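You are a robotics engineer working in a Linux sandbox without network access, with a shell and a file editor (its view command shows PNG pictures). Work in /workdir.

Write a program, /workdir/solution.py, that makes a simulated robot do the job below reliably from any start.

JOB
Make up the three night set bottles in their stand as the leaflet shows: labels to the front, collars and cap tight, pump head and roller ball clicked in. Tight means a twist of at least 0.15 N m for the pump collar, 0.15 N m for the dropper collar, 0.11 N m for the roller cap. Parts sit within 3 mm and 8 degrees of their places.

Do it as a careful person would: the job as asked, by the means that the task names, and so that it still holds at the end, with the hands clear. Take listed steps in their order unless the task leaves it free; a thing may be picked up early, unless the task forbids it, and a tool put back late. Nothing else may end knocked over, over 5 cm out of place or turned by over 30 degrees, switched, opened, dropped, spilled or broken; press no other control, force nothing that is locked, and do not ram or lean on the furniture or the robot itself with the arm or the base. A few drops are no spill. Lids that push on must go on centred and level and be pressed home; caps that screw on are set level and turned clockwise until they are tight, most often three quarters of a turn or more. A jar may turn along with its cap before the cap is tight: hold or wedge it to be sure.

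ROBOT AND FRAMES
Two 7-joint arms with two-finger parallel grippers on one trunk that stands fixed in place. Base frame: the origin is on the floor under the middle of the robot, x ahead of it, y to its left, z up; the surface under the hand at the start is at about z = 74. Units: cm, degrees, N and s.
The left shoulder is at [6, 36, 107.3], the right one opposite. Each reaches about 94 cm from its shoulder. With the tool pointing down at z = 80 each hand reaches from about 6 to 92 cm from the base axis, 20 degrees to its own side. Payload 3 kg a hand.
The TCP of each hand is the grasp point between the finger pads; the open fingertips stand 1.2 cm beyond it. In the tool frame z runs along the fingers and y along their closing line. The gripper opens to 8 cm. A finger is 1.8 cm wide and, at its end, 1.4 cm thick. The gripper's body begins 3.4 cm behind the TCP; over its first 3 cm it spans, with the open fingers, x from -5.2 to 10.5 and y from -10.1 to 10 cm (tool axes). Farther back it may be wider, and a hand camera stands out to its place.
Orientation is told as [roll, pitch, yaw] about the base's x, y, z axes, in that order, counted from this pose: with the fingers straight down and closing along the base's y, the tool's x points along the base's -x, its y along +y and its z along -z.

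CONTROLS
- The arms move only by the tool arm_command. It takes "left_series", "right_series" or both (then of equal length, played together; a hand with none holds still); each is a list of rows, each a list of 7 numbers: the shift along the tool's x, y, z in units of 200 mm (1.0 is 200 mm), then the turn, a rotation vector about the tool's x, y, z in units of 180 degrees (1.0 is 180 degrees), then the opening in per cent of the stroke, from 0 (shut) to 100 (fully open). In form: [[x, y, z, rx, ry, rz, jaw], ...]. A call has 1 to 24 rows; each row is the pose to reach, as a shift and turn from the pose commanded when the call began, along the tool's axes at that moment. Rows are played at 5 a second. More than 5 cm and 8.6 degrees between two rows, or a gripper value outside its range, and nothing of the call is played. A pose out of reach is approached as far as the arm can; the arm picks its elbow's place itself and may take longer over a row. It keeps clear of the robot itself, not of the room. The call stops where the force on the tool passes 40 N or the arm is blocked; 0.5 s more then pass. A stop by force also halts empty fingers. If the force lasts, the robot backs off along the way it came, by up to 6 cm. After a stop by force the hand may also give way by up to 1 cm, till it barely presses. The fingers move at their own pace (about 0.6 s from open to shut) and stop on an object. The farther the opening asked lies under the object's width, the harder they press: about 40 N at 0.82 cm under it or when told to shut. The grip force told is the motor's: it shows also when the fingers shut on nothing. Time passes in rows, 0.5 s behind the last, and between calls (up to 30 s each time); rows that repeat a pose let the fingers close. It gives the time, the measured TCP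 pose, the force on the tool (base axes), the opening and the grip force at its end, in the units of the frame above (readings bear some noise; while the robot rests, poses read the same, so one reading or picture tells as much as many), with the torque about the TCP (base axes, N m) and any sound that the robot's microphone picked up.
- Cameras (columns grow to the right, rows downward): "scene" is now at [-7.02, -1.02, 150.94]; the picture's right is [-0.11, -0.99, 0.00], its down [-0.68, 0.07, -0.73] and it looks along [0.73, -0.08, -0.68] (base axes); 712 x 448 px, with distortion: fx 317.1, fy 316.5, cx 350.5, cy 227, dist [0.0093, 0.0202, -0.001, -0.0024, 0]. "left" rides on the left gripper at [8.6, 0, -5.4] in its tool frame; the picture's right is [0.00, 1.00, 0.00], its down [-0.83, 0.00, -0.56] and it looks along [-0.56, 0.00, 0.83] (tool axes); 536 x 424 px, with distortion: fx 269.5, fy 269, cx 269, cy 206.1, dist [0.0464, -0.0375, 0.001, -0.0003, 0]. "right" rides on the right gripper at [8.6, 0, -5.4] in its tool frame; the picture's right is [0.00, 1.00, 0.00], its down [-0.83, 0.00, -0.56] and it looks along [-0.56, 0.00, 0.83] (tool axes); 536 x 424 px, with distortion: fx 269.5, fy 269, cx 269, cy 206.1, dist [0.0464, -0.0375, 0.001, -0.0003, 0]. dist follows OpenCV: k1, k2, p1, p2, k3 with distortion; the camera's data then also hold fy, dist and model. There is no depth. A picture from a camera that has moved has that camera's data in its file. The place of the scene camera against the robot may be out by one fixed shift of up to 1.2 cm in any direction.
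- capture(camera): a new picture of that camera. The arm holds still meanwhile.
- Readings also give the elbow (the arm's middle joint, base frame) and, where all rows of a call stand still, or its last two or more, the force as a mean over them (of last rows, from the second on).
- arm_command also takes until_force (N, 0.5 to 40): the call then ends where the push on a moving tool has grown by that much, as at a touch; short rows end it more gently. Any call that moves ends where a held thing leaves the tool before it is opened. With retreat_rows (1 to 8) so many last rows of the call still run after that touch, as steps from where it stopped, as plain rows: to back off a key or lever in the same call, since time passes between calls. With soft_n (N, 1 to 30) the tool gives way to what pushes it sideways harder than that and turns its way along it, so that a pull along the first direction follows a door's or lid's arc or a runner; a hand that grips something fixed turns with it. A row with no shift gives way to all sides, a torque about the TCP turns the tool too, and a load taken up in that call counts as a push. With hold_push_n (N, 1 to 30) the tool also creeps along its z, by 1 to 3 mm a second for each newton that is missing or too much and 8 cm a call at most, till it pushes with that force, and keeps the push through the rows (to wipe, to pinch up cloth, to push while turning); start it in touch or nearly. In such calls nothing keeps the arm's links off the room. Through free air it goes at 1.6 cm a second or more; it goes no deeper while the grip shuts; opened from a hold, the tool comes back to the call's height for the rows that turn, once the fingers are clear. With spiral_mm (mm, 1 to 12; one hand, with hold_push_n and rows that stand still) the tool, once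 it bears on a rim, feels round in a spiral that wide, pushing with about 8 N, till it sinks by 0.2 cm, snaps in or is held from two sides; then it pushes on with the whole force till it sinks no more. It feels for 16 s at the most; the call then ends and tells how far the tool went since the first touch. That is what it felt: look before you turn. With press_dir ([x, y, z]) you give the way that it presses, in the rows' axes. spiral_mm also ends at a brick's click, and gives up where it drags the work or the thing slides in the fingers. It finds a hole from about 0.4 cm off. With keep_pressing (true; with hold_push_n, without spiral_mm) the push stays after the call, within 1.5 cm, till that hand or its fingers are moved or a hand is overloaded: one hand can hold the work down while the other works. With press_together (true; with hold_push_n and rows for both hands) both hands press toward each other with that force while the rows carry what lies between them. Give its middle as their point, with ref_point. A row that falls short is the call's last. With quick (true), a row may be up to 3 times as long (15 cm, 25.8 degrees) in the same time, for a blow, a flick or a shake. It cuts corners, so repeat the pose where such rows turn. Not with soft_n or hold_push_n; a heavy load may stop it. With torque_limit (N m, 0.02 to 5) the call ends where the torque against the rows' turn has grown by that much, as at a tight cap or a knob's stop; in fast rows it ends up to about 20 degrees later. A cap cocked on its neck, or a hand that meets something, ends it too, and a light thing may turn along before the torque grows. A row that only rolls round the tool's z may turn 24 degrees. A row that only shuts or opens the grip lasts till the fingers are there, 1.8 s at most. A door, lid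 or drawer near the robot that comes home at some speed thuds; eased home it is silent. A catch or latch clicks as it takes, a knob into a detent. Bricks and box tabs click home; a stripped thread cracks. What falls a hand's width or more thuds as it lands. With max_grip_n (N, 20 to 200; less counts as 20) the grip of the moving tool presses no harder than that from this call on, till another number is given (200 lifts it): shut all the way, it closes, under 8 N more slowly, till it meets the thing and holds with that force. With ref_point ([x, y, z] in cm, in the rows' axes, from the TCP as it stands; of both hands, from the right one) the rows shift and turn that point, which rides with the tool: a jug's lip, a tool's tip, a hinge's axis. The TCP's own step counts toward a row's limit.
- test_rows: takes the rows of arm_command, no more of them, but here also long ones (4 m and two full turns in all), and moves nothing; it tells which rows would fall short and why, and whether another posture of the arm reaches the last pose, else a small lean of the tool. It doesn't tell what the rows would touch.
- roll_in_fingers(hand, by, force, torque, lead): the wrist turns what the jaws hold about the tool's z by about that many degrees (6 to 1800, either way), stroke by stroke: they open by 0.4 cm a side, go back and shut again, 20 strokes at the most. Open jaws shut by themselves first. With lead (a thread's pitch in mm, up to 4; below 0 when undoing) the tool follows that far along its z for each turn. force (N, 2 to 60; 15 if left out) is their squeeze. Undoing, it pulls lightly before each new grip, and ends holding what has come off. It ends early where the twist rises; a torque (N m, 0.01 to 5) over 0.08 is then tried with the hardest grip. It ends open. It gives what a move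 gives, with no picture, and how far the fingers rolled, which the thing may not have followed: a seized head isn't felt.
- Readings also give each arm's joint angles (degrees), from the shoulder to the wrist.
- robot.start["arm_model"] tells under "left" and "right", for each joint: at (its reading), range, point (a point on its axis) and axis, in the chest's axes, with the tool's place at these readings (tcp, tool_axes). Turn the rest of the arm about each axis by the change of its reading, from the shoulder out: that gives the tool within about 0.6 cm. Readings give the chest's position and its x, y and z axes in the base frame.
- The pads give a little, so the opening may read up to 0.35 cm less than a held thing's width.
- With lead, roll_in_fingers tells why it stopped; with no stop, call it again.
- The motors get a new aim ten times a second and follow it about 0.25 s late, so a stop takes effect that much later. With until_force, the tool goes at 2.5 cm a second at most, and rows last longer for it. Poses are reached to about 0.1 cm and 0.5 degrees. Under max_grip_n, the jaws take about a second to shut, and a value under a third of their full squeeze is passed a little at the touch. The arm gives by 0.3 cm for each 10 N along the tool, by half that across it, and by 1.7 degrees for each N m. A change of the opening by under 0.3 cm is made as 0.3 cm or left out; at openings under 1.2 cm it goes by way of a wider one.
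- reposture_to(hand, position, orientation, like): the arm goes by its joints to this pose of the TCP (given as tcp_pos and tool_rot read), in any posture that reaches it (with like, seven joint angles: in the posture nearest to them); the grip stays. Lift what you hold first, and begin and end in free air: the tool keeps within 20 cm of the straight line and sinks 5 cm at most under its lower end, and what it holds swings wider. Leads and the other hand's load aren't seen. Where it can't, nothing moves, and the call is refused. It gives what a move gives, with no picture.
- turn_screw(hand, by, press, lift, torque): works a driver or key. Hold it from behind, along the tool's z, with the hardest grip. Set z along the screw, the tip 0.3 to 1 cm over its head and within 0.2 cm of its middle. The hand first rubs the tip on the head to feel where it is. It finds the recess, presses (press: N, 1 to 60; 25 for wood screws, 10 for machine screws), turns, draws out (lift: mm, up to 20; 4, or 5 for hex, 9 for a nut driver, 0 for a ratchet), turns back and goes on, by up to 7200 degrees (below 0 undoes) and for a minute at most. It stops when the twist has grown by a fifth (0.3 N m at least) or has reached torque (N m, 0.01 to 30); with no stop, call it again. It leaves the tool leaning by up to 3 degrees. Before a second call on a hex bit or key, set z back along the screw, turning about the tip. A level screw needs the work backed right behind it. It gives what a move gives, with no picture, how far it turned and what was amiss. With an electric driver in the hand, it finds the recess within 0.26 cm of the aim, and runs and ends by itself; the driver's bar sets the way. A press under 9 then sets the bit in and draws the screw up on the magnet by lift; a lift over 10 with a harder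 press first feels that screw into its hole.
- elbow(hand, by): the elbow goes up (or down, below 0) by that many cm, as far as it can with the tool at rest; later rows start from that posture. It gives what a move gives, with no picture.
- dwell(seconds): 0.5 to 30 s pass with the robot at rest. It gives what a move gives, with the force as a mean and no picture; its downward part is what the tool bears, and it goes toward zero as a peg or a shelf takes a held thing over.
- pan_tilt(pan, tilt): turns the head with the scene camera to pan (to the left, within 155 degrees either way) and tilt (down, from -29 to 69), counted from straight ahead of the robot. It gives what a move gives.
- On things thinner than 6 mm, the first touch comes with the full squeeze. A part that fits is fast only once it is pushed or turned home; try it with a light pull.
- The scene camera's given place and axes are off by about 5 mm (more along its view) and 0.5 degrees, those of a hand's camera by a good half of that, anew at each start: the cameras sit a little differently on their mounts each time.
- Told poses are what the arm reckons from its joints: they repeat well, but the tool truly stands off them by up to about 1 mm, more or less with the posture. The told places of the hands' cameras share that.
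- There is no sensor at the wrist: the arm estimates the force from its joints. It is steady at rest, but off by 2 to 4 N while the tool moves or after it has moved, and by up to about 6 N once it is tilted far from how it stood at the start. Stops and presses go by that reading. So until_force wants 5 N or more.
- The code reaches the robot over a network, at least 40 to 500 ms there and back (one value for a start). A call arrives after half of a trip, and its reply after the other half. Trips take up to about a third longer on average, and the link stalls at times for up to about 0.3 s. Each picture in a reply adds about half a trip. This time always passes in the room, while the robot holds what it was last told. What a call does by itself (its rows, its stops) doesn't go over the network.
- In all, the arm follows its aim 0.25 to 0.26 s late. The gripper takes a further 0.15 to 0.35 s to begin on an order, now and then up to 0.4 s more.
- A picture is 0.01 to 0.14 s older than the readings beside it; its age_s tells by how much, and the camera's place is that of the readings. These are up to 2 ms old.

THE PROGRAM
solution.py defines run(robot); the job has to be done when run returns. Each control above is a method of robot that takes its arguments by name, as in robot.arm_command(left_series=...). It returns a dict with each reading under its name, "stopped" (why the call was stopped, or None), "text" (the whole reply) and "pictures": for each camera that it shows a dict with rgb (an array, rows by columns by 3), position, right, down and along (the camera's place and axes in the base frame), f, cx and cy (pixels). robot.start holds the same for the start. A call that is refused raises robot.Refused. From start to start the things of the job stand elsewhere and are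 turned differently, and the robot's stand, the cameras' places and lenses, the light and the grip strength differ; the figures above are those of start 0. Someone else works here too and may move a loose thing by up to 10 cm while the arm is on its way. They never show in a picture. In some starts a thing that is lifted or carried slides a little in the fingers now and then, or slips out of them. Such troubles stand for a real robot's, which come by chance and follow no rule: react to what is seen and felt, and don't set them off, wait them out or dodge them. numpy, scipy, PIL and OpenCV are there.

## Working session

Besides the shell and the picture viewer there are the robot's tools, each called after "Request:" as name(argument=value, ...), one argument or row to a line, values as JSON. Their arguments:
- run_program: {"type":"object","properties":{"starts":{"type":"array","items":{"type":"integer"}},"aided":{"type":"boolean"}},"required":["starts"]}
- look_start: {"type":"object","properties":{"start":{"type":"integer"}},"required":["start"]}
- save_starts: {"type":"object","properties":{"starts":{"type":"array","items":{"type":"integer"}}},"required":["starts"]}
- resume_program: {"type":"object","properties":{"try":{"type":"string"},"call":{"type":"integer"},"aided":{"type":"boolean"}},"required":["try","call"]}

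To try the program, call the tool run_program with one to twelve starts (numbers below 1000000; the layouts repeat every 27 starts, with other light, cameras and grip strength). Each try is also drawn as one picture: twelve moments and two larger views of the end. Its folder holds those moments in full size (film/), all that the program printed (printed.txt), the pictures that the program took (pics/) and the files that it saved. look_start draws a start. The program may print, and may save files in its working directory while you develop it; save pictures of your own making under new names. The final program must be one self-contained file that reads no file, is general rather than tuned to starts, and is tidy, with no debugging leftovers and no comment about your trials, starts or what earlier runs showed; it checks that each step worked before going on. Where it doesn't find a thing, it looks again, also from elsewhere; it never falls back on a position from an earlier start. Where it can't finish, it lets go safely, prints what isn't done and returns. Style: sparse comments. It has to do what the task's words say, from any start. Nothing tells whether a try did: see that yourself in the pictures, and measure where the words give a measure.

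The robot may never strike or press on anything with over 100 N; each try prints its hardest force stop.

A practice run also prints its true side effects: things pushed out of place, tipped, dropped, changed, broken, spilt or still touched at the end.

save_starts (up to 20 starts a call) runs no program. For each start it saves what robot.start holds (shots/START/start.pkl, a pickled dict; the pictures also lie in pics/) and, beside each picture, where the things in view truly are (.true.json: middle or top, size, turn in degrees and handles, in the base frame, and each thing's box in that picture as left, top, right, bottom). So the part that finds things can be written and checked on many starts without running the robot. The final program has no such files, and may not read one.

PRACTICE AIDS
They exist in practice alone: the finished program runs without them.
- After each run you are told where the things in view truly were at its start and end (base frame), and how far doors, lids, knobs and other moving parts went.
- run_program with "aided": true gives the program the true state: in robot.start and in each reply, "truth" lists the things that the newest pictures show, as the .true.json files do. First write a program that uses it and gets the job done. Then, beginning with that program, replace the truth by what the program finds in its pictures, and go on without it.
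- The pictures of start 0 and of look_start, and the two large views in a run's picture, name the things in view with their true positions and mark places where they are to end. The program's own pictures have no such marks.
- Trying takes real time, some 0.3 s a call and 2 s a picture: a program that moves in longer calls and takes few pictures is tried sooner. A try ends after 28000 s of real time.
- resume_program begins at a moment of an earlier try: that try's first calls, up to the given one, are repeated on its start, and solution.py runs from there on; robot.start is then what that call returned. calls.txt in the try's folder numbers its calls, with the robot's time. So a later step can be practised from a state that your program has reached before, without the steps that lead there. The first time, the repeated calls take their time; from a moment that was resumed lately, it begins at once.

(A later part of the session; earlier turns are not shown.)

```bash
cd /workdir; cat dev/bench.py; cat dev/dbg.py
```

```text
FOUND = 0.27
TRAYS = ("left tray", "right tray")
SEARCH_ORDER = (*BOTTLES, *CAPS, *HOLDERS, "pump head")


def bottle_of(name):
    return name if name in BOTTLES else bottle_of(PARTS[name].base)


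def length_below(name):
    return PARTS[name].entry if name in HOLDERS else 0.0


def grips_on(name):
    """The ways to hold a thing from above: from each side that suits the fingers, upright or leaning."""
    sides = (90, 180, 270, 0) if name in BOTTLES else (90,) if name in ROUND else (90, 270)
    for pitch in (0, -12, 12, -24, 24):
        for side in sides:
            for at in STAND_WALLS if name == "stand" else (0,):
                point = np.array([at, 0, PARTS[name].grip + 0.016 * abs(pitch)])
                yield Hold(name, Body(SHAPES[name], np.zeros(3), np.eye(3)), point, tool_axes(side, pitch))


class Bench:
    """Knows what stands where on the table, and takes the hands round it."""

    def __init__(self, robot):
        readings = dict(robot.start)
        self.arms = [Arm(robot, readings, side) for side in ("left", "right")]
        self.things, self.scores, self.last_seen, self.mounted = {}, {}, {}, []

    @property
    def stand(self):
        return self.things["stand"]

    @property
    def assembly(self):
        return [self.things[name] for name in ("stand", *self.mounted)]

    def tray_under(self, pos):
        for name in TRAYS:
            if (np.abs((pos - self.things[name].pos) @ self.things[name].axes)[:2] < TRAY_HALF).all():
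                return name
        return None

    def place_of(self, name):
        part = PARTS[name]
        at = BOTTLES[name][0] if name in BOTTLES else 0
        return Body(SHAPES[name], self.things[part.base].world((at, 0, part.seat)), self.stand.axes)

    def follow(self, name, body):
        """Notes a new pose of the stand or a tray; what it carries goes along."""
        old = self.things[name]
        riders = self.mounted if name == "stand" else [other for other, thing in self.things.items()
                                                       if other.endswith("holder") and self.tray_under(thing.pos) == name]
        motion = body.axes @ old.axes.T
        for thing in map(self.things.get, riders):
            thing.pos, thing.axes = body.pos + motion @ (thing.pos - old.pos), motion @ thing.axes
        self.things[name] = body

    def obstacles(self, arm, but=None, at=None):
        """All things but the one named, the one held and those that stand in line with the point at."""
        skipped = (but, arm.hold and arm.hold.name)
        return Obstacles([body for name, body in self.things.items() if name not in skipped
                          and (at is None or name in ("stand", *TRAYS) or apart(body.pos, at) > 1.5)], arm.level + TRAY_FLOOR)

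    def travel(self, arm, pos, axes):
        """Up, across as low as is clear of things, and down."""
        obstacles, start, start_axes = self.obstacles(arm), arm.pos, arm.axes
        swing = arm.wrist_yaw(pos, axes) - arm.yaw
        lean = rotvec(about_z(-swing) @ axes @ start_axes.T)
        steps = np.linspace(0, 1, 2 + int(apart(pos, start) + abs(swing) / 5))
        for height in np.arange(min(start[2], pos[2]), 108):
            first, last = (np.r_[p[:2], max(p[2], height)] for p in (start, pos))
            if all(obstacles.room(first + (last - first) * t, about_z(swing * t) @ turn(lean * t) @ start_axes,
                                  max(arm.gap, arm.opening), arm.hold) > (2.0 if arm.hold else 1.2) for t in steps):
                break
        if height > start[2]:
            arm.move(arm.drawn_in(first, start_axes), step=3)
        if height > pos[2]:
            arm.move(arm.drawn_in(last, axes), axes)
        arm.move(pos, axes, 3)

    def park(self, arm):
        home = np.array([46, 46 * arm.sign, 102])
        if np.linalg.norm(arm.pos - home) > 2:
            self.travel(arm, home, tool_axes())

    def give_way_to(self, arm):
        self.park(self.arms[arm.side == "left"])

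    def see(self, arm, point, distance, yaw, pitch=0.0):
        obstacles = self.obstacles(arm)
        for farther in range(0, 20, 2):
            pos, axes = arm.pose_to_see(point, distance + farther, yaw, pitch)
            if obstacles.room(pos, axes, max(arm.gap, arm.opening), arm.hold) > 2:
                break
        self.travel(arm, pos, axes)
        return arm.look()

    def best_turn(self, arm, hold, body, rise):
        """How much room and reach the hand has with the body held so, and the body at the turn where that is most."""
        obstacles = self.obstacles(arm, hold.name, body.pos)

        def ease(turned):
            pos, axes = hold.tool_pose(turned)
            reach = min(arm.reach(pos, axes), arm.reach(pos + rise * UP, axes))
            room = obstacles.room(pos, axes, PARTS[hold.name].width + 1.4)
            return (min(2.5 * room, reach / 2, arm.wrist_room(pos, axes) / 20, 1.0)
                    - max(1.5 - room, 0) / 8 - abs(arm.wrist_yaw(pos, axes)) / 1000)

        turns = [body.moved(spin=spin) for spin in (range(0, 360, 15) if hold.name in ROUND else [0])]
        return max(((ease(turned), turned) for turned in turns), key=lambda option: option[0])

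    def plan_grip(self, arm, name, goal):
        """The grip that suits both the thing's place and its goal: its ease, and the tool's pose."""
        options = []
        for hold in grips_on(name):
            ease, body = self.best_turn(arm, hold, self.things[name], 1 + length_below(name))
            ease = min(ease, self.best_turn(arm, hold, goal, PARTS[name].entry + 3)[0])
            pos, axes = hold.tool_pose(body)
            options.append((ease - 2 * abs(axes[2, 0]), pos, axes))
        return max(options, key=lambda option: option[0])

    def survey(self):
        for arm in self.arms:
            self.park(arm)
        self.find_in_scene()
        for arm, tray in zip(self.arms[::-1], TRAYS[::-1]):
            self.give_way_to(arm)
            centre = self.things[tray].pos
            views = self.views_round(arm, centre)
            calibrate_on_pads(arm, views[0])
            self.calibrate(arm)
            for view in views:
                view.mount(arm.mount)
            self.find_things(arm, centre, views)

    def find_in_scene(self):
        arm, middle, yaws = self.arms[0], np.array([70, 0, TABLE]), range(0, 180, 10)
        for pan in (None, 0, 20, -20):
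            if pan is not None:
                arm.call("pan_tilt", pan=pan, tilt=47)
            view = View(arm.call("capture", camera="scene")["pictures"]["scene"], np.zeros(6))
            trays = likely_places(SHAPES["tray"], [view], middle, 55, 1.5, yaws, 2)
            bodies = sorted(trays, key=lambda tray: -tray.pos[1]) + likely_places(SHAPES["stand"], [view], middle, 45, 1.0, yaws, 1)
            if len(bodies) == 3 and all(view.paint_score(body, np.zeros((1, 3))) > 0.35 for body in bodies):
                self.things.update(zip((*TRAYS, "stand"), bodies))
                return
        raise Trouble("the stand and the trays aren't in sight")

    def find_stand(self, arm):
        for distance, aside in ((26, 0), (36, 0), (36, 12), (36, -12)):
            view = self.see(arm, self.stand.pos + (0, aside, STAND_TOP), distance, 0)
            body, score = locate("stand", [view], self.stand.pos, 18, lambda _: arm.level)
            if score > FOUND:
                self.follow("stand", body)
                return view
        raise Trouble("the stand isn't in sight")

    def calibrate(self, arm):
        first = arm.mount
        for _ in range(3):
            views, top = [self.find_stand(arm)], self.stand.world((0, 0, STAND_TOP))
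            views += [self.see(arm, top, 20, yaw * arm.sign, pitch) for yaw, pitch in ((-75, 0), (40, -15))]
            if calibrate_on_stand(arm, views, self.stand) > 0.55:
                arm.level = self.stand.pos[2]
                return
            arm.mount = first
        raise Trouble(f"the {arm.side} camera can't be calibrated")

    def views_round(self, arm, centre):
        return [self.see(arm, centre + (0, aside * arm.sign, 1), distance, yaw * arm.sign)
                for aside, distance, yaw in ((-5, 34, 0), (0, 28, 50), (0, 28, -50))]

    def find_things(self, arm, centre, views):
        """Finds anew the trays and the loose parts that these views show."""
        for name in TRAYS:
            old = self.things[name]
            if apart(old.pos, centre) < 17:
                body, score = locate("tray", views, old.pos, 13, lambda _: arm.level)
                if score > FOUND:
                    self.follow(name, body.moved(spin=180 * (abs(wrap(body.yaw - old.yaw)) > 90)))
        loose = [name for name in SEARCH_ORDER if name not in self.mounted]
        for name in loose:
            if name in self.things and apart(self.things[name].pos, centre) < 14:
                self.lose(name)
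        for name in loose:
            taken = [body.pos for other, body in self.things.items() if other in SEARCH_ORDER and other != name]
            body, score = locate(name, views, centre, 20, lambda pos: arm.level + TRAY_FLOOR * bool(self.tray_under(pos)), taken)
            if score > (self.scores[name] if name in self.things else FOUND):
                self.things[name], self.scores[name] = body, score
                self.things.update({name + " holder": holder for holder in holder_of(name, body)})

    def lose(self, name):
        self.last_seen[name] = self.things.pop(name).pos
        if name in self.mounted:
            self.mounted.remove(name)

    def search(self, name):
        """Looks for a part where it was last, then all over the working place."""
        spots = [self.things[other].pos + (ahead, 0, 0) for ahead in (0, -12) for other in (*TRAYS, "stand")]
        if name in self.last_seen:
            spots.sort(key=lambda spot: apart(spot, self.last_seen[name]))
            spots.insert(0, np.r_[self.last_seen[name][:2], TABLE])
        for spot in spots:
            arm = max(self.arms, key=lambda arm: arm.reach(spot))
            self.give_way_to(arm)
            self.find_things(arm, spot, self.views_round(arm, spot))
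            if name in self.things:
                return
        raise Trouble(f"the {name} can't be found")

    def still_there(self, name, views):
        """Whether the views show the thing about where it was; its pose is left as it is."""
        body = self.things[name]
        others = self.assembly if name == "stand" else holder_of(name, body)
        return fit(body.moved(), views, 0.1, 0, 1, [other for other in others if other is not body]) > 0.35

    def measure(self, arm, name):
        """Measures a loose thing from close by; one that isn't there is marked as lost."""
        body = self.things[name]
        point = body.world((0, 0, PARTS[name].grip))
        views = [self.see(arm, point, 16, yaw * arm.sign) for yaw in (-45, 15)]
        refine(name, body, views)
        if likeness(body, views, holder_of(name, body)) < FOUND:
            self.lose(name)
            raise Trouble(f"the {name} is no longer where it was")

    def track_stand(self, views, pivot=(0, 0, 0), span=3):
        stand, riders = self.stand.moved(), self.assembly[1:]
        snap(stand, views, (0.4, 0.4, 0), 0.1, spins(span, 1.5), riders, pivot=pivot)
        if fit(stand, views, (0.3, 0.3, 0.05), 0, 2, riders) < 0.4:
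            return False
        self.follow("stand", stand)
        return True

    def inspect(self, arm, name):
        """Measures the stand at a part's place, and the bottle there with what is on it."""
        bottle = bottle_of(name)
        at, *_, height, _ = BOTTLES[bottle]
        for _ in range(3):
            point = self.stand.world((at, 0, height if bottle in self.mounted else STAND_TOP))
            views = [self.see(arm, point, 16, self.stand.yaw + 90 + 4 * at + aside * arm.sign) for aside in (-32, 32)]
            if self.track_stand(views):
                for other in self.mounted:
                    if bottle_of(other) == bottle:
                        fit(self.things[other], views, 0.08, 1, 1, self.assembly, reaches=(4, 3, 2, 2, 1.5))
                return views
            self.find_stand(arm)
        raise Trouble("the stand can't be measured")

    def place_for_stand(self, view):
        """The nearest pose on bare table where the stand faces the robot and both arms reach its pockets."""
        trays = [self.things[name] for name in TRAYS]
        outline = np.vstack([tray.world(tray.shape.points) for tray in trays])
        yaw = self.stand.yaw if abs(wrap(self.stand.yaw + 90)) < 30 else -90
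        footprint, wood = grid((STAND_HALF[0] + 2, STAND_HALF[1] + 2.3, 0), 1), cv2.blur(view.paint("wood"), (7, 7))

        def free(body):
            if box_distance((outline - body.pos) @ body.axes, body.shape.bounds[None]).min() < 1.2:
                return False
            points = body.world(footprint)
            pixels = view.project(points)
            covered = np.any([thing.hides(points, view.eye, 0.8) for thing in (self.stand, *trays, *view.blockers)], 0)
            return np.mean(covered | view.inside(pixels) & (view.sample(wood, pixels[:, None])[:, 0] > 0.3)) > 0.97

        bodies = [Body(self.stand.shape, self.stand.pos + shift, about_z(yaw)) for shift in grid(((-18, 2), 12, 0), 1)]
        bodies.sort(key=lambda body: apart(body.pos, self.stand.pos) / 10 - min(self.reach_round(body), 4))
        return next(filter(free, bodies), None)

    def free_spot(self, arm, name):
        """An upright pose on a tray, in easy reach and away from the other things."""
        others = [body.pos for other, body in self.things.items() if other not in (name, *TRAYS)]
        spots = np.vstack([self.things[tray].world(grid((10, 4.5, 0), 1.5)) for tray in TRAYS])
        spot = max(spots, key=lambda pos: min(*(apart(pos, other) for other in others), arm.reach(pos + 6 * UP) + 2, 9)
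                   - apart(pos, self.things[name].pos) / 20)
        return Body(SHAPES[name], np.r_[spot[:2], arm.level + TRAY_FLOOR], self.stand.axes)

    def reach_round(self, stand):
        left, right = self.arms
        return min(arm.reach(stand.world((BOTTLES[name][0], 0, 10))) for arm, name in
                   ((left, "lotion bottle"), (left, "eye gel bottle"), (right, "serum bottle")))


import pickle as _pk, time as _time, builtins as _bi
np.set_printoptions(suppress=True, linewidth=200, precision=2)
_LOG = open("log.txt", "w")
_N = [0]
_TR = {}
_JOB = [None]; _TZ = [0]
NAMES={'bottle stand':'stand','dropper pipette':'pipette','left serum tray':'left tray','right serum tray':'right tray'}
def log(*a):
    _bi.print(f"[{_N[0]}]", *a, file=_LOG, flush=True)
def print(*a):
    log("!!", *a); MAX_TROUBLES[0] -= 1
    if str(a[0]).startswith("Not done"): _bi.print(*a)
def seed_truth(t):
    t = t or []
    for x in (t if isinstance(t, list) else t["things"]): _TR[NAMES.get(x["name"], x["name"])] = dict(x, n=_N[0])
_call = Arm.call
class Abort(BaseException): pass
LIMIT = [2600]; _T0 = []; MAX_TROUBLES = [6]
def _dcall(self, control, **k):
    _N[0] += 1
    if not _T0: _T0.append(self.readings["t"])
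    if self.readings["t"] - _T0[0] > LIMIT[0] or MAX_TROUBLES[0] < 0: raise Abort()
    try: r = _call(self, control, **k)
    except Trouble as e: log("  CALL FAILED", control, e); raise
    seed_truth(r.get("truth"))
    if "torque_limit" in k: _TZ[0] = self.twist
    opts = {a: b for a, b in k.items() if not a.endswith("_series")}
    extra = [l for l in r["text"].split("\n") if not l.startswith(("t:", "left_", "right_", "chest", "head pan", "left joints", "right joints", "pictures"))]
    if control != "capture":
        log(f"  {r['t']:.0f}s {self.side[0]} {control[:4]}{len(k.get(self.side + '_series', []))} {opts or ''} p{self.pos} r{r[self.side + '_tool_rot']} F{r[self.side + '_ft_force']} Tz{r[self.side + '_ft_torque'][2]} g{self.gap}/{r[self.side + '_grasp_force']}", *extra)
    else:
        p = r["pictures"][k["camera"]]; j = _JOB[0]
        state = dict(things={n: (b.pos, b.axes) for n, b in j.things.items()}, mounted=list(j.mounted), hold=self.hold and (self.hold.name, self.hold.offset, self.hold.axes), level=self.level)
        _pk.dump((dict(p, rgb=cv2.imencode(".png", p["rgb"])[1]), dict({a: b for a, b in self.readings.items() if a not in ("pictures", "text", "arm_model")}, state=state), self.side, self.mount, self.eye_in_tool), open(f"v{_N[0]:04d}.pkl", "wb"))
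        log("  capture", k["camera"])
    return r
Arm.call = _dcall
def truth_body(name):
    t = _TR[name]; p = np.array(t["centre"], float); R = about_z(t["yaw"])
    p[2] -= {"stand": 1.4, "lotion bottle": 5, "serum bottle": 4, "eye gel bottle": 3.6, "pump collar": .9, "dropper collar": .9, "roller cap": 1.6, "pump head": .9, "pump stem": -2.6, "pipette": -1.4, "roller ball": .3}.get(name, p[2] - 74)
    if name == "pump head": p += R @ [0, .75, 0]
    return Body(None, p, R)
def err(name, body):
    if name not in _TR or body is None: return f"{None if body is None else body.pos}"
    t = truth_body(name)
    return f"{body.pos} e{body.pos - t.pos}" + ("" if name in ROUND else f" eyaw {wrap(body.yaw - t.yaw):.1f}") + f" tilt {body.tilt:.1f}/{_TR[name].get('tilt')}" + (" STALE" if _TR[name]["n"] < _N[0] - 3 else "")
_LAST = {}
def _note(fname):
    f = globals()[fname]
    def g(*a, **k):
        r = f(*a, **k); _LAST.setdefault(fname, []).append(round(float(r), 2)); return r
    globals()[fname] = g
for _f in ("fit", "likeness", "calibrate_on_stand", "calibrate_on_pads"): _note(_f)
def _hook(cls, m, after=None):
    f = getattr(cls, m, None)
    if f is None: return
    def g(self, *a, **k):
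        names = [x for x in a if isinstance(x, str)]; saved = dict(_LAST); _LAST.clear()
        if after is None: log("==", m, *names)
        try: r = f(self, *a, **k)
        except Trouble:
            if after: log("-- FAILED", m, *names, {a: b[-4:] for a, b in _LAST.items()})
            raise
        if after: log("--", m, *names, after(self, r, *a), *[f"{a[:4]}{b[-4:]}" for a, b in _LAST.items()])
        _LAST.clear(); _LAST.update(saved)
        return r
    setattr(cls, m, g)
for _m in ("survey", "bring_stand_near", "fit_part", "search", "let_go", "screw", "start_thread", "level_collar", "click_in", "put_down", "stand_up"): _hook(Job, _m)
_hook(Job, "calibrate", lambda j, r, a: f"{a.side} {a.mount} {err('stand', j.stand)}")
_hook(Job, "find_things", lambda j, r, a, c, v: "".join(f"\n     {n} {j.scores.get(n, 0):.2f} {err(n, b)}" for n, b in j.things.items() if apart(b.pos, c) < 20 and 'holder' not in n))
_hook(Job, "measure", lambda j, r, a, n: err(n, j.things[n]))
_hook(Job, "still_there", lambda j, r, n, v: r)
_hook(Job, "find_stand", lambda j, r, a: err("stand", j.stand))
_hook(Job, "track_stand", lambda j, r, *a: f"{r} {err('stand', j.stand)}")
_hook(Job, "inspect", lambda j, r, a, n: " | ".join(f"{m[:7]} {err(m, j.things[m])}" for m in j.mounted if bottle_of(m) == bottle_of(n)))
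_hook(Job, "check_load", lambda j, r, a, v: f"{a.hold.name} {r} {err(a.hold.name, a.load)}")
_hook(Job, "lower", lambda j, r, a, g, rest: f"{a.hold.name} left {a.load.pos[2] - g.pos[2]:.2f} {a.load.pos - g.pos}")
_hook(Job, "sits", lambda j, r, a, n, *x: f"{r} miss {j.things[n].pos - j.place_of(n).pos} {err(n, j.things[n])}")
def _t(n): t = _TR.get(n, {}); return f"true {t.get('centre')} y{t.get('yaw')} t{t.get('tilt')}"
_hook(Job, "feel_collar", lambda j, r, a, p, x: f"{r:.2f} z {a.pos[2]}")
_hook(Job, "stroke", lambda j, r, a, n, *x: f"{x} {r[0]:.0f} {r[1]} Tz {_TZ[0]} {a.sounds}")
_hook(Job, "thread_left", lambda j, r, a, n: f"{r:.2f} {_t(n)} stand {_TR['stand']['yaw']}")
_hook(Job, "pick", lambda j, r, a, n, g: f"{a.side} yaw {a.yaw:.0f} pitch {math.degrees(math.asin(a.axes[2, 0])):.0f} gap {a.gap}")
_init = Job.__init__
def _dinit(self, robot):
    _init(self, robot); _JOB[0] = self; seed_truth(robot.start.get("truth"))
Job.__init__ = _dinit
_run = run
def run(robot):
    try: _run(robot)
    except Abort: log("ABORTED"); _bi.print("ABORTED")
    except Exception as e:
        import traceback; log(traceback.format_exc()); _bi.print("CRASH", repr(e)[:200])
    log("END", *[f"\n  {n} {t['centre']} y{t['yaw']} t{t.get('tilt')}" for n, t in _TR.items()])
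```

```bash
cd /workdir/dev; cat x7.py; echo ------; cat x8.py; echo -----; cat mkres.py; cat mk.sh; echo ----; cat shapes.py; cat find.py
```

```text
def experiment(job):
    LIMIT[0] = 1100
    a, b = job.arms
    C = np.array([73.30, 10.67, 85.4])
    a.opening = 2.4; a.move(C + UP * 12, tool_axes(0))
    H = tool_axes(0, -70)
    b.opening = 8
    cam = C + (-20.5, 0, -.6); tcp = cam - H @ b.eye_in_tool
    b.call("reposture_to", hand="right", position=list(tcp + (-6, -3, 6)), orientation=[0, -70, 0])
    b.play([((tcp - b.pos) * k / 12, rotvec(H @ b.axes.T) * k / 12) for k in range(1, 13)], until_force=10)
    A = tool_axes(-95); P = np.r_[C[:2], 87.75]
    a.move(C + UP * 7, A); TT(b)
    rng = np.random.default_rng(1)
    for k in range(200):
        h = (2, 3.5, 5, 6.5)[k % 4]; dy = (0, 0, -.06, .06)[k // 4 % 4]
        a.opening = 2.4
        a.move(P + UP * .3, A, 2); a.settle(P, A, within=.04); a.grip(20); gap = a.gap; at = a.pos
        top = at + (0, dy, h)
        a.move(top, A, 2); a.settle(top, A, within=.03); e = a.pos - top
        a.opening = 1.8; a.stay(1)
        log("DROP", k, h, dy, "g", gap, e[:2]); TT(b)
        c = _TR["pump collar"]
        if c["centre"][2] < 85.31:
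            a.call("dwell", seconds=3); log("WAIT"); TT(b)
            if _TR["pump collar"]["centre"][2] < 85.29:
                log("CAUGHT", k, h, dy)
                Q = np.r_[C[:2], 86.0]; a.opening = 4.8; a.move(Q + UP * 4, A, 2); a.move(Q + UP * .3, A, 1); a.settle(Q, A); a.grip(20); a.shift(.5 * UP, .25)
                for j in range(20):
                    a.play([(UP * .0, UP * 3)] * 2); log("UNDO", a.yaw, a.twist); TT(b)
                    if _TR["lotion bottle"]["centre"][2] < 79.9: break
                a.shift(-.3 * UP, .15); a.open(4.8); a.shift(UP * 4, 2); log("UNDONE"); TT(b)
        elif c["centre"][2] > 85.55 or c["tilt"] > 8:
            log("COCKED")
            Q = np.r_[C[:2], 86.2]; a.opening = 4.8; a.move(Q + UP * 4, A, 2); a.move(Q + UP * .3, A, 1); a.settle(Q, A); a.grip(20); a.touch_down(85.7); a.open(4.8); a.shift(UP * 4, 2); TT(b)
        if _TR["lotion bottle"]["tilt"] > 5: break
------
def experiment(job):
    LIMIT[0] = 1500
    a, b = job.arms
    C = np.array([73.30, 10.67, 85.4])
    a.opening = 1.8; a.move(C + UP * 12, tool_axes(0))
    A = tool_axes(-95); P = np.r_[C[:2], 87.75]
    a.move(C + UP * 7, A); a.move(P + UP, A, 2)
    for k in range(200):
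        h = (0.9, 1.3, 1.7)[k % 3]
        a.move(P + UP * .3, A, 2); a.settle(P, A, within=.04)
        a.touch_down(87.3); z, f = a.pos[2], a.force[2]; a.look(); c = _TR["pump collar"]
        log("TOUCH", z, f, c["centre"][2], c["tilt"], _TR["pump stem"]["yaw"])
        if c["centre"][2] < 85.29:
            log("CAUGHT", k - 1)
            a.shift(.3 * UP); a.grip(20); a.shift(1.5 * UP, .5); a.look(); log("PULL", _TR["lotion bottle"]["centre"][2])
            for j in range(20):
                if _TR["lotion bottle"]["centre"][2] < 79.9: break
                a.play([(UP * .0, UP * 3)] * 2); a.look(); log("UNDO", a.yaw, a.twist, _TR["lotion bottle"]["centre"][2])
            a.touch_down(87.7); a.open(1.8); a.move(P + UP * .3, A, 2)
        a.settle(P, A, within=.04); a.grip(20); gap = a.gap; at = a.pos
        top = at + (0, 0, h)
        a.move(top, A, 2); a.settle(top, A, within=.03); e = a.pos - top
        a.opening = 1.8; a.stay(1)
        log("DROP", k, h, "g", gap, e)
        if _TR["lotion bottle"]["tilt"] > 5: break
-----
"""mkres.py RUN CALL X.py : solution.py that resumes with the job's state as of the last capture before CALL and runs X.py's experiment(job)"""
import sys, glob, pickle, subprocess, numpy as np
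run, call, x = sys.argv[1], int(sys.argv[2]), sys.argv[3]
caps = [f for f in sorted(glob.glob(f"/workdir/runs/{run}/v*.pkl")) if int(f[-8:-4]) <= call]
arms = {}
for f in caps[::-1]:
    p, r, side, mount, eye = pickle.load(open(f, "rb"))
    if f == caps[-1]: state = r["state"]
    if side not in arms and f != caps[0]: arms[side] = (list(map(float, mount)), list(map(float, eye)), float(r["state"]["level"]))
    if len(arms) == 2: break
start = pickle.load(open(f"/workdir/shots/{int(run.split('start')[1]) % 27}/start.pkl", "rb"))
tol = lambda v: np.asarray(v).tolist()
model = {s: {k: tol(v) for k, v in m.items()} for s, m in start["arm_model"].items() if s in ("left", "right")}
things = {n: (tol(p), tol(a)) for n, (p, a) in state["things"].items()}
hold = state["hold"] and (state["hold"][0], tol(state["hold"][1]), tol(state["hold"][2]))
open("/workdir/dev/res.py", "w").write(f'''
_ARMS = {arms!r}
_MODEL = {model!r}
_THINGS = {things!r}
def _run(robot):
    class P:
        start = dict(robot.start, arm_model=_MODEL, pictures={{s: dict(position=np.zeros(3)) for s in ("left", "right")}})
        def __getattr__(self, k): return getattr(robot, k)
    job = Job(P())
    for a in job.arms:
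        m, e, a.level = _ARMS[a.side]; a.mount, a.eye_in_tool = np.array(m), np.array(e)
        a.opening = 0.0 if a.readings[a.side + "_grasp_force"] > 5 else a.gap
    job.things = {{n: Body(SHAPES[n.split()[-1] if n in TRAYS else n], p, x) for n, (p, x) in _THINGS.items()}}
    job.mounted = {state["mounted"]!r}
    job.scores = {{n: 0.4 for n in job.things}}
    job.old_hold = {hold!r}
    experiment(job)
def TT(a, *names):
    a.look(); log("TRUE", *[f"{{n[:8]}} {{_TR[n]['centre']}} {{_TR[n]['foot_top_z']}} y{{_TR[n]['yaw']}} t{{_TR[n]['tilt']}} |" for n in names or ("pump collar", "pump stem", "lotion bottle")])
''')
subprocess.run(["/workdir/dev/mk.sh", "dbg.py", "res.py", x])
print(state["mounted"], hold and hold[0])
#!/bin/bash
cd /workdir/dev; ./build.sh core.py shapes.py arm.py calib.py find.py bench.py job.py "$@"
----


STAND_TOP, STAND_HALF, POCKET_FLOOR, TRAY_HALF, TRAY_FLOOR = 2.8, (10.0, 3.8), 0.8, (13.5, 8.0), 0.4
# pocket's place along the stand, half width, shoulder, neck radius, bore radius, height, label (half width, foot, top)
BOTTLES = {"lotion bottle": (-6.4, 1.9, 8.6, 1.2, 0.72, 10.0, (1.52, 2.37, 7.21)),
           "serum bottle": (0.0, 1.6, 6.6, 0.89, 0.57, 8.0, (1.22, 2.39, 6.03)),
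           "eye gel bottle": (6.0, 1.3, 5.8, 0.79, 0.52, 7.2, (0.92, 2.37, 5.23))}
# outer radius, height, radius of the hole
CAPS = {"pump collar": (1.6, 1.75, 0.62), "dropper collar": (1.3, 1.8, 0.62), "roller cap": (1.2, 3.15, 0)}
# parts that stand in a holder: its height over the table and its radius
HOLDERS = {"pump stem": (8.4, 0.95), "pipette": (6.6, 0.8), "roller ball": (1.4, 0.95)}
ROUND = (*CAPS, *HOLDERS)
# In the leaflet's order: what each part goes on and how high it sits there, how far over that seat it meets it and
# a light touch leaves it, and the height, width and force of the grip on it.
Part = namedtuple("Part", "base seat entry rest grip width force")
PARTS = {"stand": Part(None, 0.0, 0.3, 0.0, 2.4, 2.9, 40),
         "lotion bottle": Part("stand", POCKET_FLOOR, 2.0, 0.0, 7.2, 3.8, 30),
         "serum bottle": Part("stand", POCKET_FLOOR, 2.0, 0.0, 5.9, 3.2, 30),
         "eye gel bottle": Part("stand", POCKET_FLOOR, 2.0, 0.0, 5.0, 2.6, 30),
         "pump stem": Part("lotion bottle", 10.0, 7.8, 0.9, 1.5, 1.2, 30),
         "pump collar": Part("pump stem", -1.25, 1.2, 0.0, 1.4, 3.2, 30),
         "pump head": Part("pump stem", 1.5, 1.1, 0.45, 1.4, 1.8, 40),
         "pipette": Part("serum bottle", 8.0, 6.0, 0.0, 1.6, 1.2, 30),
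         "dropper collar": Part("serum bottle", 6.75, 2.95, 0.75, 1.6, 2.6, 30),
         "roller ball": Part("eye gel bottle", 7.2, 0.8, 0.1, 1.32, 1.5, 40),
         "roller cap": Part("eye gel bottle", 6.0, 1.2, 0.7, 2.0, 2.4, 30)}
STAND_WALLS = (-3.05, 3.15)
# The hand in its tool frame: a finger, counted from its pad's face, and the body with its bracket and camera.
FINGER_BOXES = np.array([((-0.9, -0.03, -0.65), (0.9, 1.4, 0.9)), ((-0.9, 0.9, -1.6), (0.9, 2.1, -0.65)),
                         ((-1.0, 1.3, -2.4), (1.0, 2.8, -1.5)), ((-1.1, 1.4, -5), (1.1, 3.3, -2.3))])
PALM_BOXES = np.array([((-1.7, 0, -5), (1.7, 10.1, -3.4)), ((-2.4, 0, -15), (2.4, 10.1, -5)),
                       ((-5.2, 0, -15), (0, 1.6, -4.3)), ((0, 0, -15), (10.5, 2.5, -4.5))])


def make_stand():
    s = Shape()
    hx, hy = STAND_HALF
    s.loop(rectangle(-hx + 0.02, hx - 0.02, -hy, hy, STAND_TOP), step=0.4)
    s.loop(front_rectangle(4.52, -hy, 0.89, 2.31), step=0.4)
    s.boxes.append((np.array([-hx, -hy, 0]), np.array([hx, hy, STAND_TOP])))
    for at, half, *_ in BOTTLES.values():
        pocket = half + 0.045
        s.loop(rectangle(at - pocket, at + pocket, -pocket, pocket, STAND_TOP))
    along = np.linspace(-9.2, 9.2, 7)
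    s.spot("white", [(x, y, STAND_TOP) for x in along for y in (-2.9, 2.9)] + [(x, 0, STAND_TOP) for x in (-9.2, -3, 3, 8.7)])
    s.spot("white", [(x, y, STAND_TOP) for x in along for y in (-6, 6)] + [(x, y, STAND_TOP) for x in (-12, 12) for y in (-2, 0, 2)], -1)
    return s


def make_tray():
    s = Shape()
    hx, hy = TRAY_HALF
    for k in (1, -1):
        s.line((1 - hx, k * (hy - 0.15), 1.2), (hx - 1, k * (hy - 0.15), 1.2), 0.15, 0.6)
        s.line((k * (hx - 0.15), 1 - hy, 1.2), (k * (hx - 0.15), hy - 1, 1.2), 0.15, 0.6)
    for margin, weight in ((-0.9, 1), (0.9, -1)):
        x, y = hx + margin, hy + margin
        s.spot("teal", [(t * x, k * y, 1) for t in np.linspace(-0.85, 0.85, 7) for k in (1, -1)]
               + [(k * x, t * y, 1) for t in np.linspace(-0.75, 0.75, 5) for k in (1, -1)], weight)
    return s


def make_bottle(half, shoulder, neck, bore, height, label, paint):
    s = Shape()
    s.block((-half + 0.015, -half + 0.015, 0), (half - 0.015, half - 0.015, shoulder), 0.25)
    s.rod(neck, shoulder, height - 0.04, rims=(False, True))
    s.ring(bore, height - 0.04)
    s.loop(front_rectangle(label[0], -half - 0.005, *label[1:]))
    s.spot(paint, np.vstack([circle(half - 0.25, shoulder), circle(neck - 0.15, height - 0.1), circle(half - 0.4, 0.5)]))
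    s.spot(paint, circle(half * 1.4 + 1.3, shoulder), -0.5)
    return s


def make_shapes():
    """The things as the leaflet draws them: z up, the front along -y. Inserts count from their seating face."""
    shapes = {"stand": make_stand(), "tray": make_tray()}
    for (name, sizes), paint in zip(BOTTLES.items(), ("pink", "brown", "green")):
        shapes[name] = make_bottle(*sizes[1:], paint)
    for (name, (radius, height, hole)), paint in zip(CAPS.items(), ("gold", "white", "silver")):
        s = shapes[name] = Shape()
        s.rod(radius, 0, height)
        s.spot(paint, circle((radius + hole) / 2, height, 12) if hole else np.vstack([circle(0.3, height, 6), circle(0.95, height)]))
        s.spot(paint, circle(radius + 1.0, height, 12), -0.7)
        if hole:
            s.ring(hole, height)
    s = shapes["pump stem"] = Shape()
    s.rod(1.14, 0, 0.2)
    s.rod(0.6, 0.2, 1.4, rims=(False, True))
    s.rod(0.28, 1.4, 2.6, rims=(False, True))
    s.rod(0.55, -3.0, 0, rims=(False, False))
    s.rod(0.17, -7.8, -3.5, rims=(False, False))
    s.spot("white", np.vstack([circle(0.85, 0.2), np.outer((0.6, 1.0, 1.4, 1.9, 2.3), UP)]))
    s.spot("white", circle(2.4, 0.8), -0.7)
    s = shapes["pipette"] = Shape()
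    s.rod(0.83, 0, 0.12, rims=(True, False))
    s.rod(0.59, 0.12, 2.6, rims=(False, False))
    s.ring(0.001, 2.6, 0.59, n=8)
    s.rod(0.3, -5.2, 0, rims=(False, False))
    s.spot("black", np.vstack([circle(0.3, z, 4) for z in (0.4, 1.2, 2.0, 2.7)]))
    s.spot("black", circle(2.2, 1.6), -0.7)
    s = shapes["roller ball"] = Shape()
    s.rod(0.755, 0, 0.88)
    s.ring(0.45, 0.88)
    s.rod(0.52, -0.8, 0, rims=(True, False))
    s.spot("silver", np.vstack([circle(0.55, 0.8), [(0, 0, 1.1)]]))
    s.spot("silver", circle(1.2, 0.8, 12), -1)
    s = shapes["pump head"] = Shape()
    s.rod(0.9, 0, 1.72)
    s.block((-0.35, -2.39, 1.15), (0.35, -0.8, 1.7), 0.08, 0.15)
    s.spot("crimson", circle(0.6, 1.6), 0.7)
    s.spot("crimson", [(0, y, 1.5) for y in (-1.3, -1.7, -2.1)], 0.3)
    for name, (height, radius) in HOLDERS.items():
        s = shapes[name + " holder"] = Shape()
        s.rod(radius, -height, -0.02)
    s = shapes["pad"] = Shape()
    for x, z, end in ((0.87, 0.85, 1.3), (0.87, -0.65, 0.83), (-0.87, -0.65, 0.83)):
        s.line((x, 0.25, z), (x, end, z), step=0.1)
    s.line((0.87, 0.93, -0.55), (0.87, 0.93, 0.75), step=0.1)
    s.line((0.87, 1.415, -0.45), (0.87, 1.415, 0.75), step=0.1)
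    s = shapes["finger"] = Shape()
    s.boxes = list(FINGER_BOXES)
    return shapes


SHAPES = make_shapes()


def fit(body, views, shift, tilt=0.0, spin=0.0, others=(), frame=np.eye(3), pivot=(0, 0, 0), reaches=(3, 2, 2, 1.5)):
    """Refines a body's pose; shift (cm) and tilt, spin (degrees) are the doubts along and about the frame's axes."""
    point, axes = body.world(pivot), body.axes.copy()

    def place(x):
        body.axes = turn(frame @ x[3:]) @ axes
        body.pos = point + frame @ x[:3] - body.axes @ pivot

    spread = np.maximum(np.r_[np.broadcast_to(shift, 3), np.broadcast_to(tilt, 2), spin], 1e-4)
    return adjust(place, spread, [(view, body) for view in views], others, reaches)[1]


def likely_places(shape, views, centre, radius, step, yaws, count):
    """The best few upright poses by paint alone, within radius of centre and at its height."""
    shifts = grid((radius, radius, 0), step)
    shifts = shifts[np.linalg.norm(shifts, axis=1) <= radius]
    scores = np.array([np.mean([view.paint_score(Body(shape, centre, about_z(yaw)), shifts) for view in views], 0) for yaw in yaws])
    best, places = scores.max(0), []
    for _ in range(count):
        k = best.argmax()
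        if best[k] < 0.15:
            break
        places.append(Body(shape, centre + shifts[k], about_z(yaws[scores[:, k].argmax()])))
        best[np.linalg.norm(shifts - shifts[k], axis=1) < max(1.2, 8 * step - 2)] = 0
    return places


def likeness(body, views, others=()):
    """How well both the paint and the edges of a body match the views, from 0 to about 0.7."""
    here = np.zeros((1, 3))
    paint = np.mean([view.paint_score(body, here) for view in views])
    return float(max(paint, 0) * scores_at([(view, body) for view in views], here, 1.0, others)[0])


def turn_label_right(name, body, views):
    """Takes as a bottle's front the side with the most white on it; a side not seen counts as unsure."""
    _, half, *_, (width, foot, top) = BOTTLES[name]
    label = grid((0.8, 0, (0.1, 0.9)), 0.1) * (width, 0, top - foot) + (0, -half, foot)
    sides = [body.moved(spin=90 * k) for k in range(4)]
    evidence = []
    for side in sides:
        points, total, weight = side.world(label), 0.0, 0.05
        for view in views:
            pixels = view.project(points)[:, None]
            if view.inside(pixels).all():
                facing = max(-unit(view.eye - points.mean(0)) @ side.axes[:, 1] - 0.1, 0)
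                total, weight = total + facing * (view.sample(view.paint("white"), pixels).mean() - 0.1), weight + facing
        evidence.append(total / weight)
    body.axes = sides[int(np.argmax(evidence))].axes


def holder_of(name, body):
    return [Body(SHAPES[name + " holder"], body.pos, np.eye(3))] if name in HOLDERS else []


def refine(name, body, views, span=0.6, others=()):
    """Sets an upright body onto the edges nearby; returns the share of its edges that match."""
    others = [*others, *holder_of(name, body)]
    snap(body, views, (span, span, 0), span / 6, spins(0, 1) if name in ROUND else spins(9 * span, 3 * span), others)
    return fit(body, views, (0.3, 0.3, 0.05), 0, 0 if name in ROUND else 3, others)


def locate(name, views, centre, radius, floor, taken=()):
    """The upright thing that matches best within radius of centre, off the places taken, and its likeness."""
    shape, best = SHAPES[name], (None, 0.0)
    big = name in ("stand", "tray")
    rise = HOLDERS[name][0] - TRAY_FLOOR if name in HOLDERS else 0
    yaws = np.arange(0, 180, 5) if big else np.arange(0, 360, 30) if name == "pump head" else [0]
    middle = np.r_[centre[:2], floor(centre) + rise]
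    for body in likely_places(shape, views, middle, radius, 0.6 if big else 0.3, yaws, 1 if big else 5):
        if any(np.linalg.norm(body.pos[:2] - place[:2]) < 1.9 for place in taken):
            continue
        body.pos[2] = floor(body.pos) + rise
        if name in BOTTLES:
            snap(body, views, (0.6, 0.6, 0), 0.2, spins(45, 6))
            turn_label_right(name, body, views)
        if name == "pump head":
            snap(body, views, (0.45, 0.45, 0), 0.15, spins(30, 6))
        for trial in [body] + [Body(shape, body.pos, about_z(body.yaw + 180))] * (name == "stand"):
            refine(name, trial, views, 1.2 if big else 0.6)
            score = likeness(trial, views, holder_of(name, trial))
            if score > best[1]:
                best = trial, score
    return best
```

```bash
cd /workdir; ls runs | tail -20; grep -a "" runs/066*/log.txt | head -60 | cut -c1-220
```

```text
052_start34
053_start3
054_start3
055_start3
056_start3
057_start3
058_start3
059_start3
060_start3
061_start3
062_start3
063_start3
064_start3
065_start3
066_start3
067_start3
068_start16
068_start21
068_start3
068_start34
[1]   347s l arm_3  p[73.3  10.66 97.42] r[-0.1, 0.1, -0.2] F[-1.4, 1.0, -1.7] Tz-0.15 g2.43/0.0
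[2]   351s r repo0 {'hand': 'right', 'position': [np.float64(54.854164767768005), np.float64(7.529999999999999), np.float64(97.05237793912401)], 'orientation': [0, -70, 0]} p[54.86  7.5  97.04] r[-0.4, -70.0, 0.1] F[-0.2
[3]   355s r arm_12 {'until_force': 10} p[60.84 10.52 91.11] r[-0.3, -70.0, 0.4] F[0.7, -1.2, -2.0] Tz0.33 g7.99/0.0
[4]   359s l arm_17  p[73.38 10.72 92.39] r[0.2, 0.3, -95.1] F[-3.1, -0.9, 1.8] Tz-0.06 g2.43/0.0
[5]   capture right
[5] TRUE pump col [73.5, 10.8, 85.4] [84.3, 86.6] y-100.0 t7 | pump ste [73.3, 10.8, 83.1] [77.8, 88.4] y-74.0 t4 | lotion b [73.3, 10.7, 79.8] [74.8, 84.8] y-5.0 t0 |
[6]   360s l arm_3  p[73.21 10.61 88.02] r[-0.2, 0.2, -95.0] F[-2.3, -0.8, 1.8] Tz-0.03 g2.43/0.0
[7]   361s l arm_2  p[73.33 10.73 87.78] r[-0.3, 0.2, -95.0] F[-1.7, -1.2, 1.1] Tz-0.02 g2.43/0.0
[8]   362s l arm_2  p[73.34 10.6  87.8 ] r[-0.2, 0.2, -95.0] F[-2.2, -1.5, 2.0] Tz0.05 g2.43/0.1
[9]   363s l arm_2  p[73.25 10.68 87.67] r[-0.3, 0.2, -95.0] F[-1.0, -1.6, 2.7] Tz0.0 g2.43/0.5
[10]   365s l arm_4 {'max_grip_n': 20} p[73.25 10.73 87.71] r[-0.2, -0.3, -95.0] F[-1.2, 0.2, 1.4] Tz0.15 g1.11/15.8
[11]   366s l arm_2  p[73.26 10.7  89.67] r[0.1, 0.1, -95.0] F[-0.5, -0.2, -0.9] Tz0.16 g1.11/19.4
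[12]   367s l arm_2  p[73.25 10.71 89.7 ] r[0.1, 0.1, -95.0] F[-0.9, -0.7, 2.0] Tz-0.06 g1.11/19.2
[13]   369s l arm_1  p[73.25 10.7  89.7 ] r[0.1, 0.1, -95.0] F[-0.9, -0.6, 1.9] Tz-0.07 g1.81/0.1
[13] DROP 0 2 0 g 1.11 [ 0.   -0.02]
[14]   capture right
[14] TRUE pump col [73.4, 10.7, 85.4] [84.5, 86.3] y-92.0 t1 | pump ste [73.3, 10.8, 83.1] [77.9, 88.4] y-71.0 t1 | lotion b [73.3, 10.7, 79.8] [74.8, 84.8] y-5.0 t0 |
[15]   370s l arm_2  p[73.25 10.69 88.11] r[0.1, 0.1, -95.0] F[-1.8, -1.8, 2.3] Tz0.0 g2.4/0.0
[16]   371s l arm_2  p[73.32 10.69 87.78] r[0.1, 0.1, -95.0] F[-1.8, -0.6, 2.9] Tz-0.18 g2.4/0.1
[17]   373s l arm_4 {'max_grip_n': 20} p[73.32 10.69 87.79] r[0.1, 0.1, -95.0] F[-1.7, -0.7, 3.2] Tz-0.19 g1.08/16.5
[18]   374s l arm_3  p[73.34 10.68 91.26] r[-0.2, 0.0, -94.9] F[0.0, 0.5, 1.2] Tz0.01 g1.08/16.2
[19]   375s l arm_1  p[73.34 10.67 91.24] r[-0.1, 0.0, -94.9] F[-0.7, 1.2, 3.4] Tz-0.21 g1.78/0.1
[19] DROP 1 3.5 0 g 1.08 [ 0.02 -0.01]
[20]   capture right
[20] TRUE pump col [73.3, 10.7, 85.2] [84.3, 86.1] y-93.0 t0 | pump ste [73.3, 10.9, 83.0] [77.7, 88.2] y-72.0 t1 | lotion b [73.3, 10.7, 79.8] [74.8, 84.8] y-5.0 t0 |
[21]   379s l dwel0 {'seconds': 3} p[73.34 10.67 91.23] r[-0.1, 0.0, -94.9] F[-0.5, 1.0, 3.5] Tz-0.22 g1.78/0.1
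[21] WAIT
[22]   capture right
[22] TRUE pump col [73.3, 10.7, 85.2] [84.3, 86.1] y-93.0 t0 | pump ste [73.3, 10.9, 83.0] [77.7, 88.2] y-72.0 t1 | lotion b [73.3, 10.7, 79.8] [74.8, 84.8] y-5.0 t0 |
[22] CAUGHT 1 3.5 0
[23]   380s l arm_1  p[73.26 10.67 90.01] r[-0.2, 0.0, -94.9] F[-0.3, 0.6, 3.0] Tz0.0 g4.78/0.1
[24]   382s l arm_5  p[73.35 10.68 86.31] r[-0.2, 0.0, -94.9] F[-0.1, -1.2, 2.4] Tz0.03 g4.78/0.2
[25]   383s l arm_2  p[73.38 10.69 85.99] r[-0.2, 0.0, -94.9] F[-2.1, -0.9, 1.5] Tz0.05 g4.78/0.1
[26]   384s l arm_2  p[73.28 10.65 85.99] r[-0.2, 0.0, -94.9] F[0.4, 0.1, 1.2] Tz0.11 g4.78/0.0
[27]   386s l arm_4 {'max_grip_n': 20} p[73.25 10.64 86.1 ] r[-0.1, 0.1, -94.9] F[-1.2, 1.5, 4.1] Tz0.0 g3.16/19.1
[28]   387s l arm_2  p[73.26 10.64 86.43] r[-0.1, 0.0, -94.9] F[-2.3, -0.9, -0.4] Tz0.06 g3.16/19.1
[29]   388s l arm_2  p[73.27 10.67 86.52] r[-0.1, 0.0, -92.0] F[-1.7, -0.9, 1.1] Tz-0.03 g3.16/19.3
[29] UNDO -92.0 -0.03
[30]   capture right
[30] TRUE pump col [73.3, 10.8, 85.7] [84.8, 86.7] y-90.0 t0 | pump ste [73.3, 10.8, 83.1] [77.9, 88.3] y-73.0 t0 | lotion b [73.3, 10.7, 79.8] [74.8, 84.8] y-5.0 t0 |
[31]   389s l arm_2  p[73.28 10.67 86.25] r[-0.1, 0.0, -92.0] F[-2.9, -1.6, 1.0] Tz0.05 g3.16/19.2
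[32]   390s l arm_3  p[73.28 10.67 86.26] r[-0.1, 0.0, -92.0] F[-2.8, -1.8, 1.2] Tz0.04 g4.75/0.2
[33]   392s l arm_2  p[73.27 10.66 90.22] r[0.0, 0.0, -92.1] F[0.1, -1.4, 0.3] Tz0.03 g4.75/0.0
[33] UNDONE
[34]   capture right
[34] TRUE pump col [73.3, 10.7, 85.4] [84.4, 86.4] y-83.0 t2 | pump ste [73.3, 10.8, 83.1] [77.9, 88.4] y-41.0 t2 | lotion b [73.3, 10.7, 79.8] [74.8, 84.8] y-6.0 t0 |
[35]   392s l arm_2  p[73.26 10.65 88.06] r[0.0, 0.0, -95.2] F[-3.0, -0.5, 2.5] Tz-0.11 g2.38/0.0
[36]   394s l arm_2  p[73.32 10.64 87.69] r[-0.1, 0.0, -95.2] F[0.3, -0.4, 1.3] Tz0.11 g2.35/0.0
[37]   396s l arm_4 {'max_grip_n': 20} p[73.33 10.62 87.71] r[-0.1, 0.0, -94.7] F[0.8, -1.2, 0.9] Tz0.09 g1.11/18.4
[38]   397s l arm_4  p[73.33 10.7  92.67] r[0.1, 0.0, -95.1] F[1.1, -1.0, -0.1] Tz-0.12 g1.11/18.3
[39]   398s l arm_2  p[73.35 10.6  92.79] r[0.1, 0.0, -95.2] F[-1.4, -1.3, -1.8] Tz0.02 g1.11/18.4
[40]   399s l arm_1  p[73.36 10.66 92.78] r[0.1, 0.0, -95.1] F[-1.9, -2.3, -1.1] Tz0.01 g1.81/0.2
[40] DROP 2 5 0 g 1.11 [ 0.02 -0.02]
[41]   capture right
[41] TRUE pump col [73.3, 10.7, 85.4] [84.4, 86.3] y-79.0 t2 | pump ste [73.3, 10.8, 83.1] [77.9, 88.4] y-39.0 t2 | lotion b [73.3, 10.7, 79.8] [74.8, 84.8] y-6.0 t0 |
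[42]   401s l arm_4  p[73.21 10.6  88.01] r[0.1, 0.0, -95.2] F[0.2, -1.4, 3.1] Tz-0.15 g2.43/0.1
[43]   402s l arm_2  p[73.35 10.65 87.75] r[0.1, 0.0, -95.1] F[-0.4, 0.4, 3.5] Tz-0.2 g2.43/0.1
[44]   403s l arm_2  p[73.36 10.73 87.76] r[0.1, 0.0, -95.1] F[-1.6, -0.8, 2.5] Tz-0.1 g2.43/0.1
[45]   404s l arm_2  p[73.25 10.7  87.72] r[0.1, 0.0, -95.1] F[0.4, 0.3, 3.2] Tz0.29 g2.43/0.0
[46]   405s l arm_2  p[73.25 10.65 87.81] r[0.1, 0.0, -95.1] F[0.2, 1.0, 1.4] Tz0.0 g2.43/0.1
```

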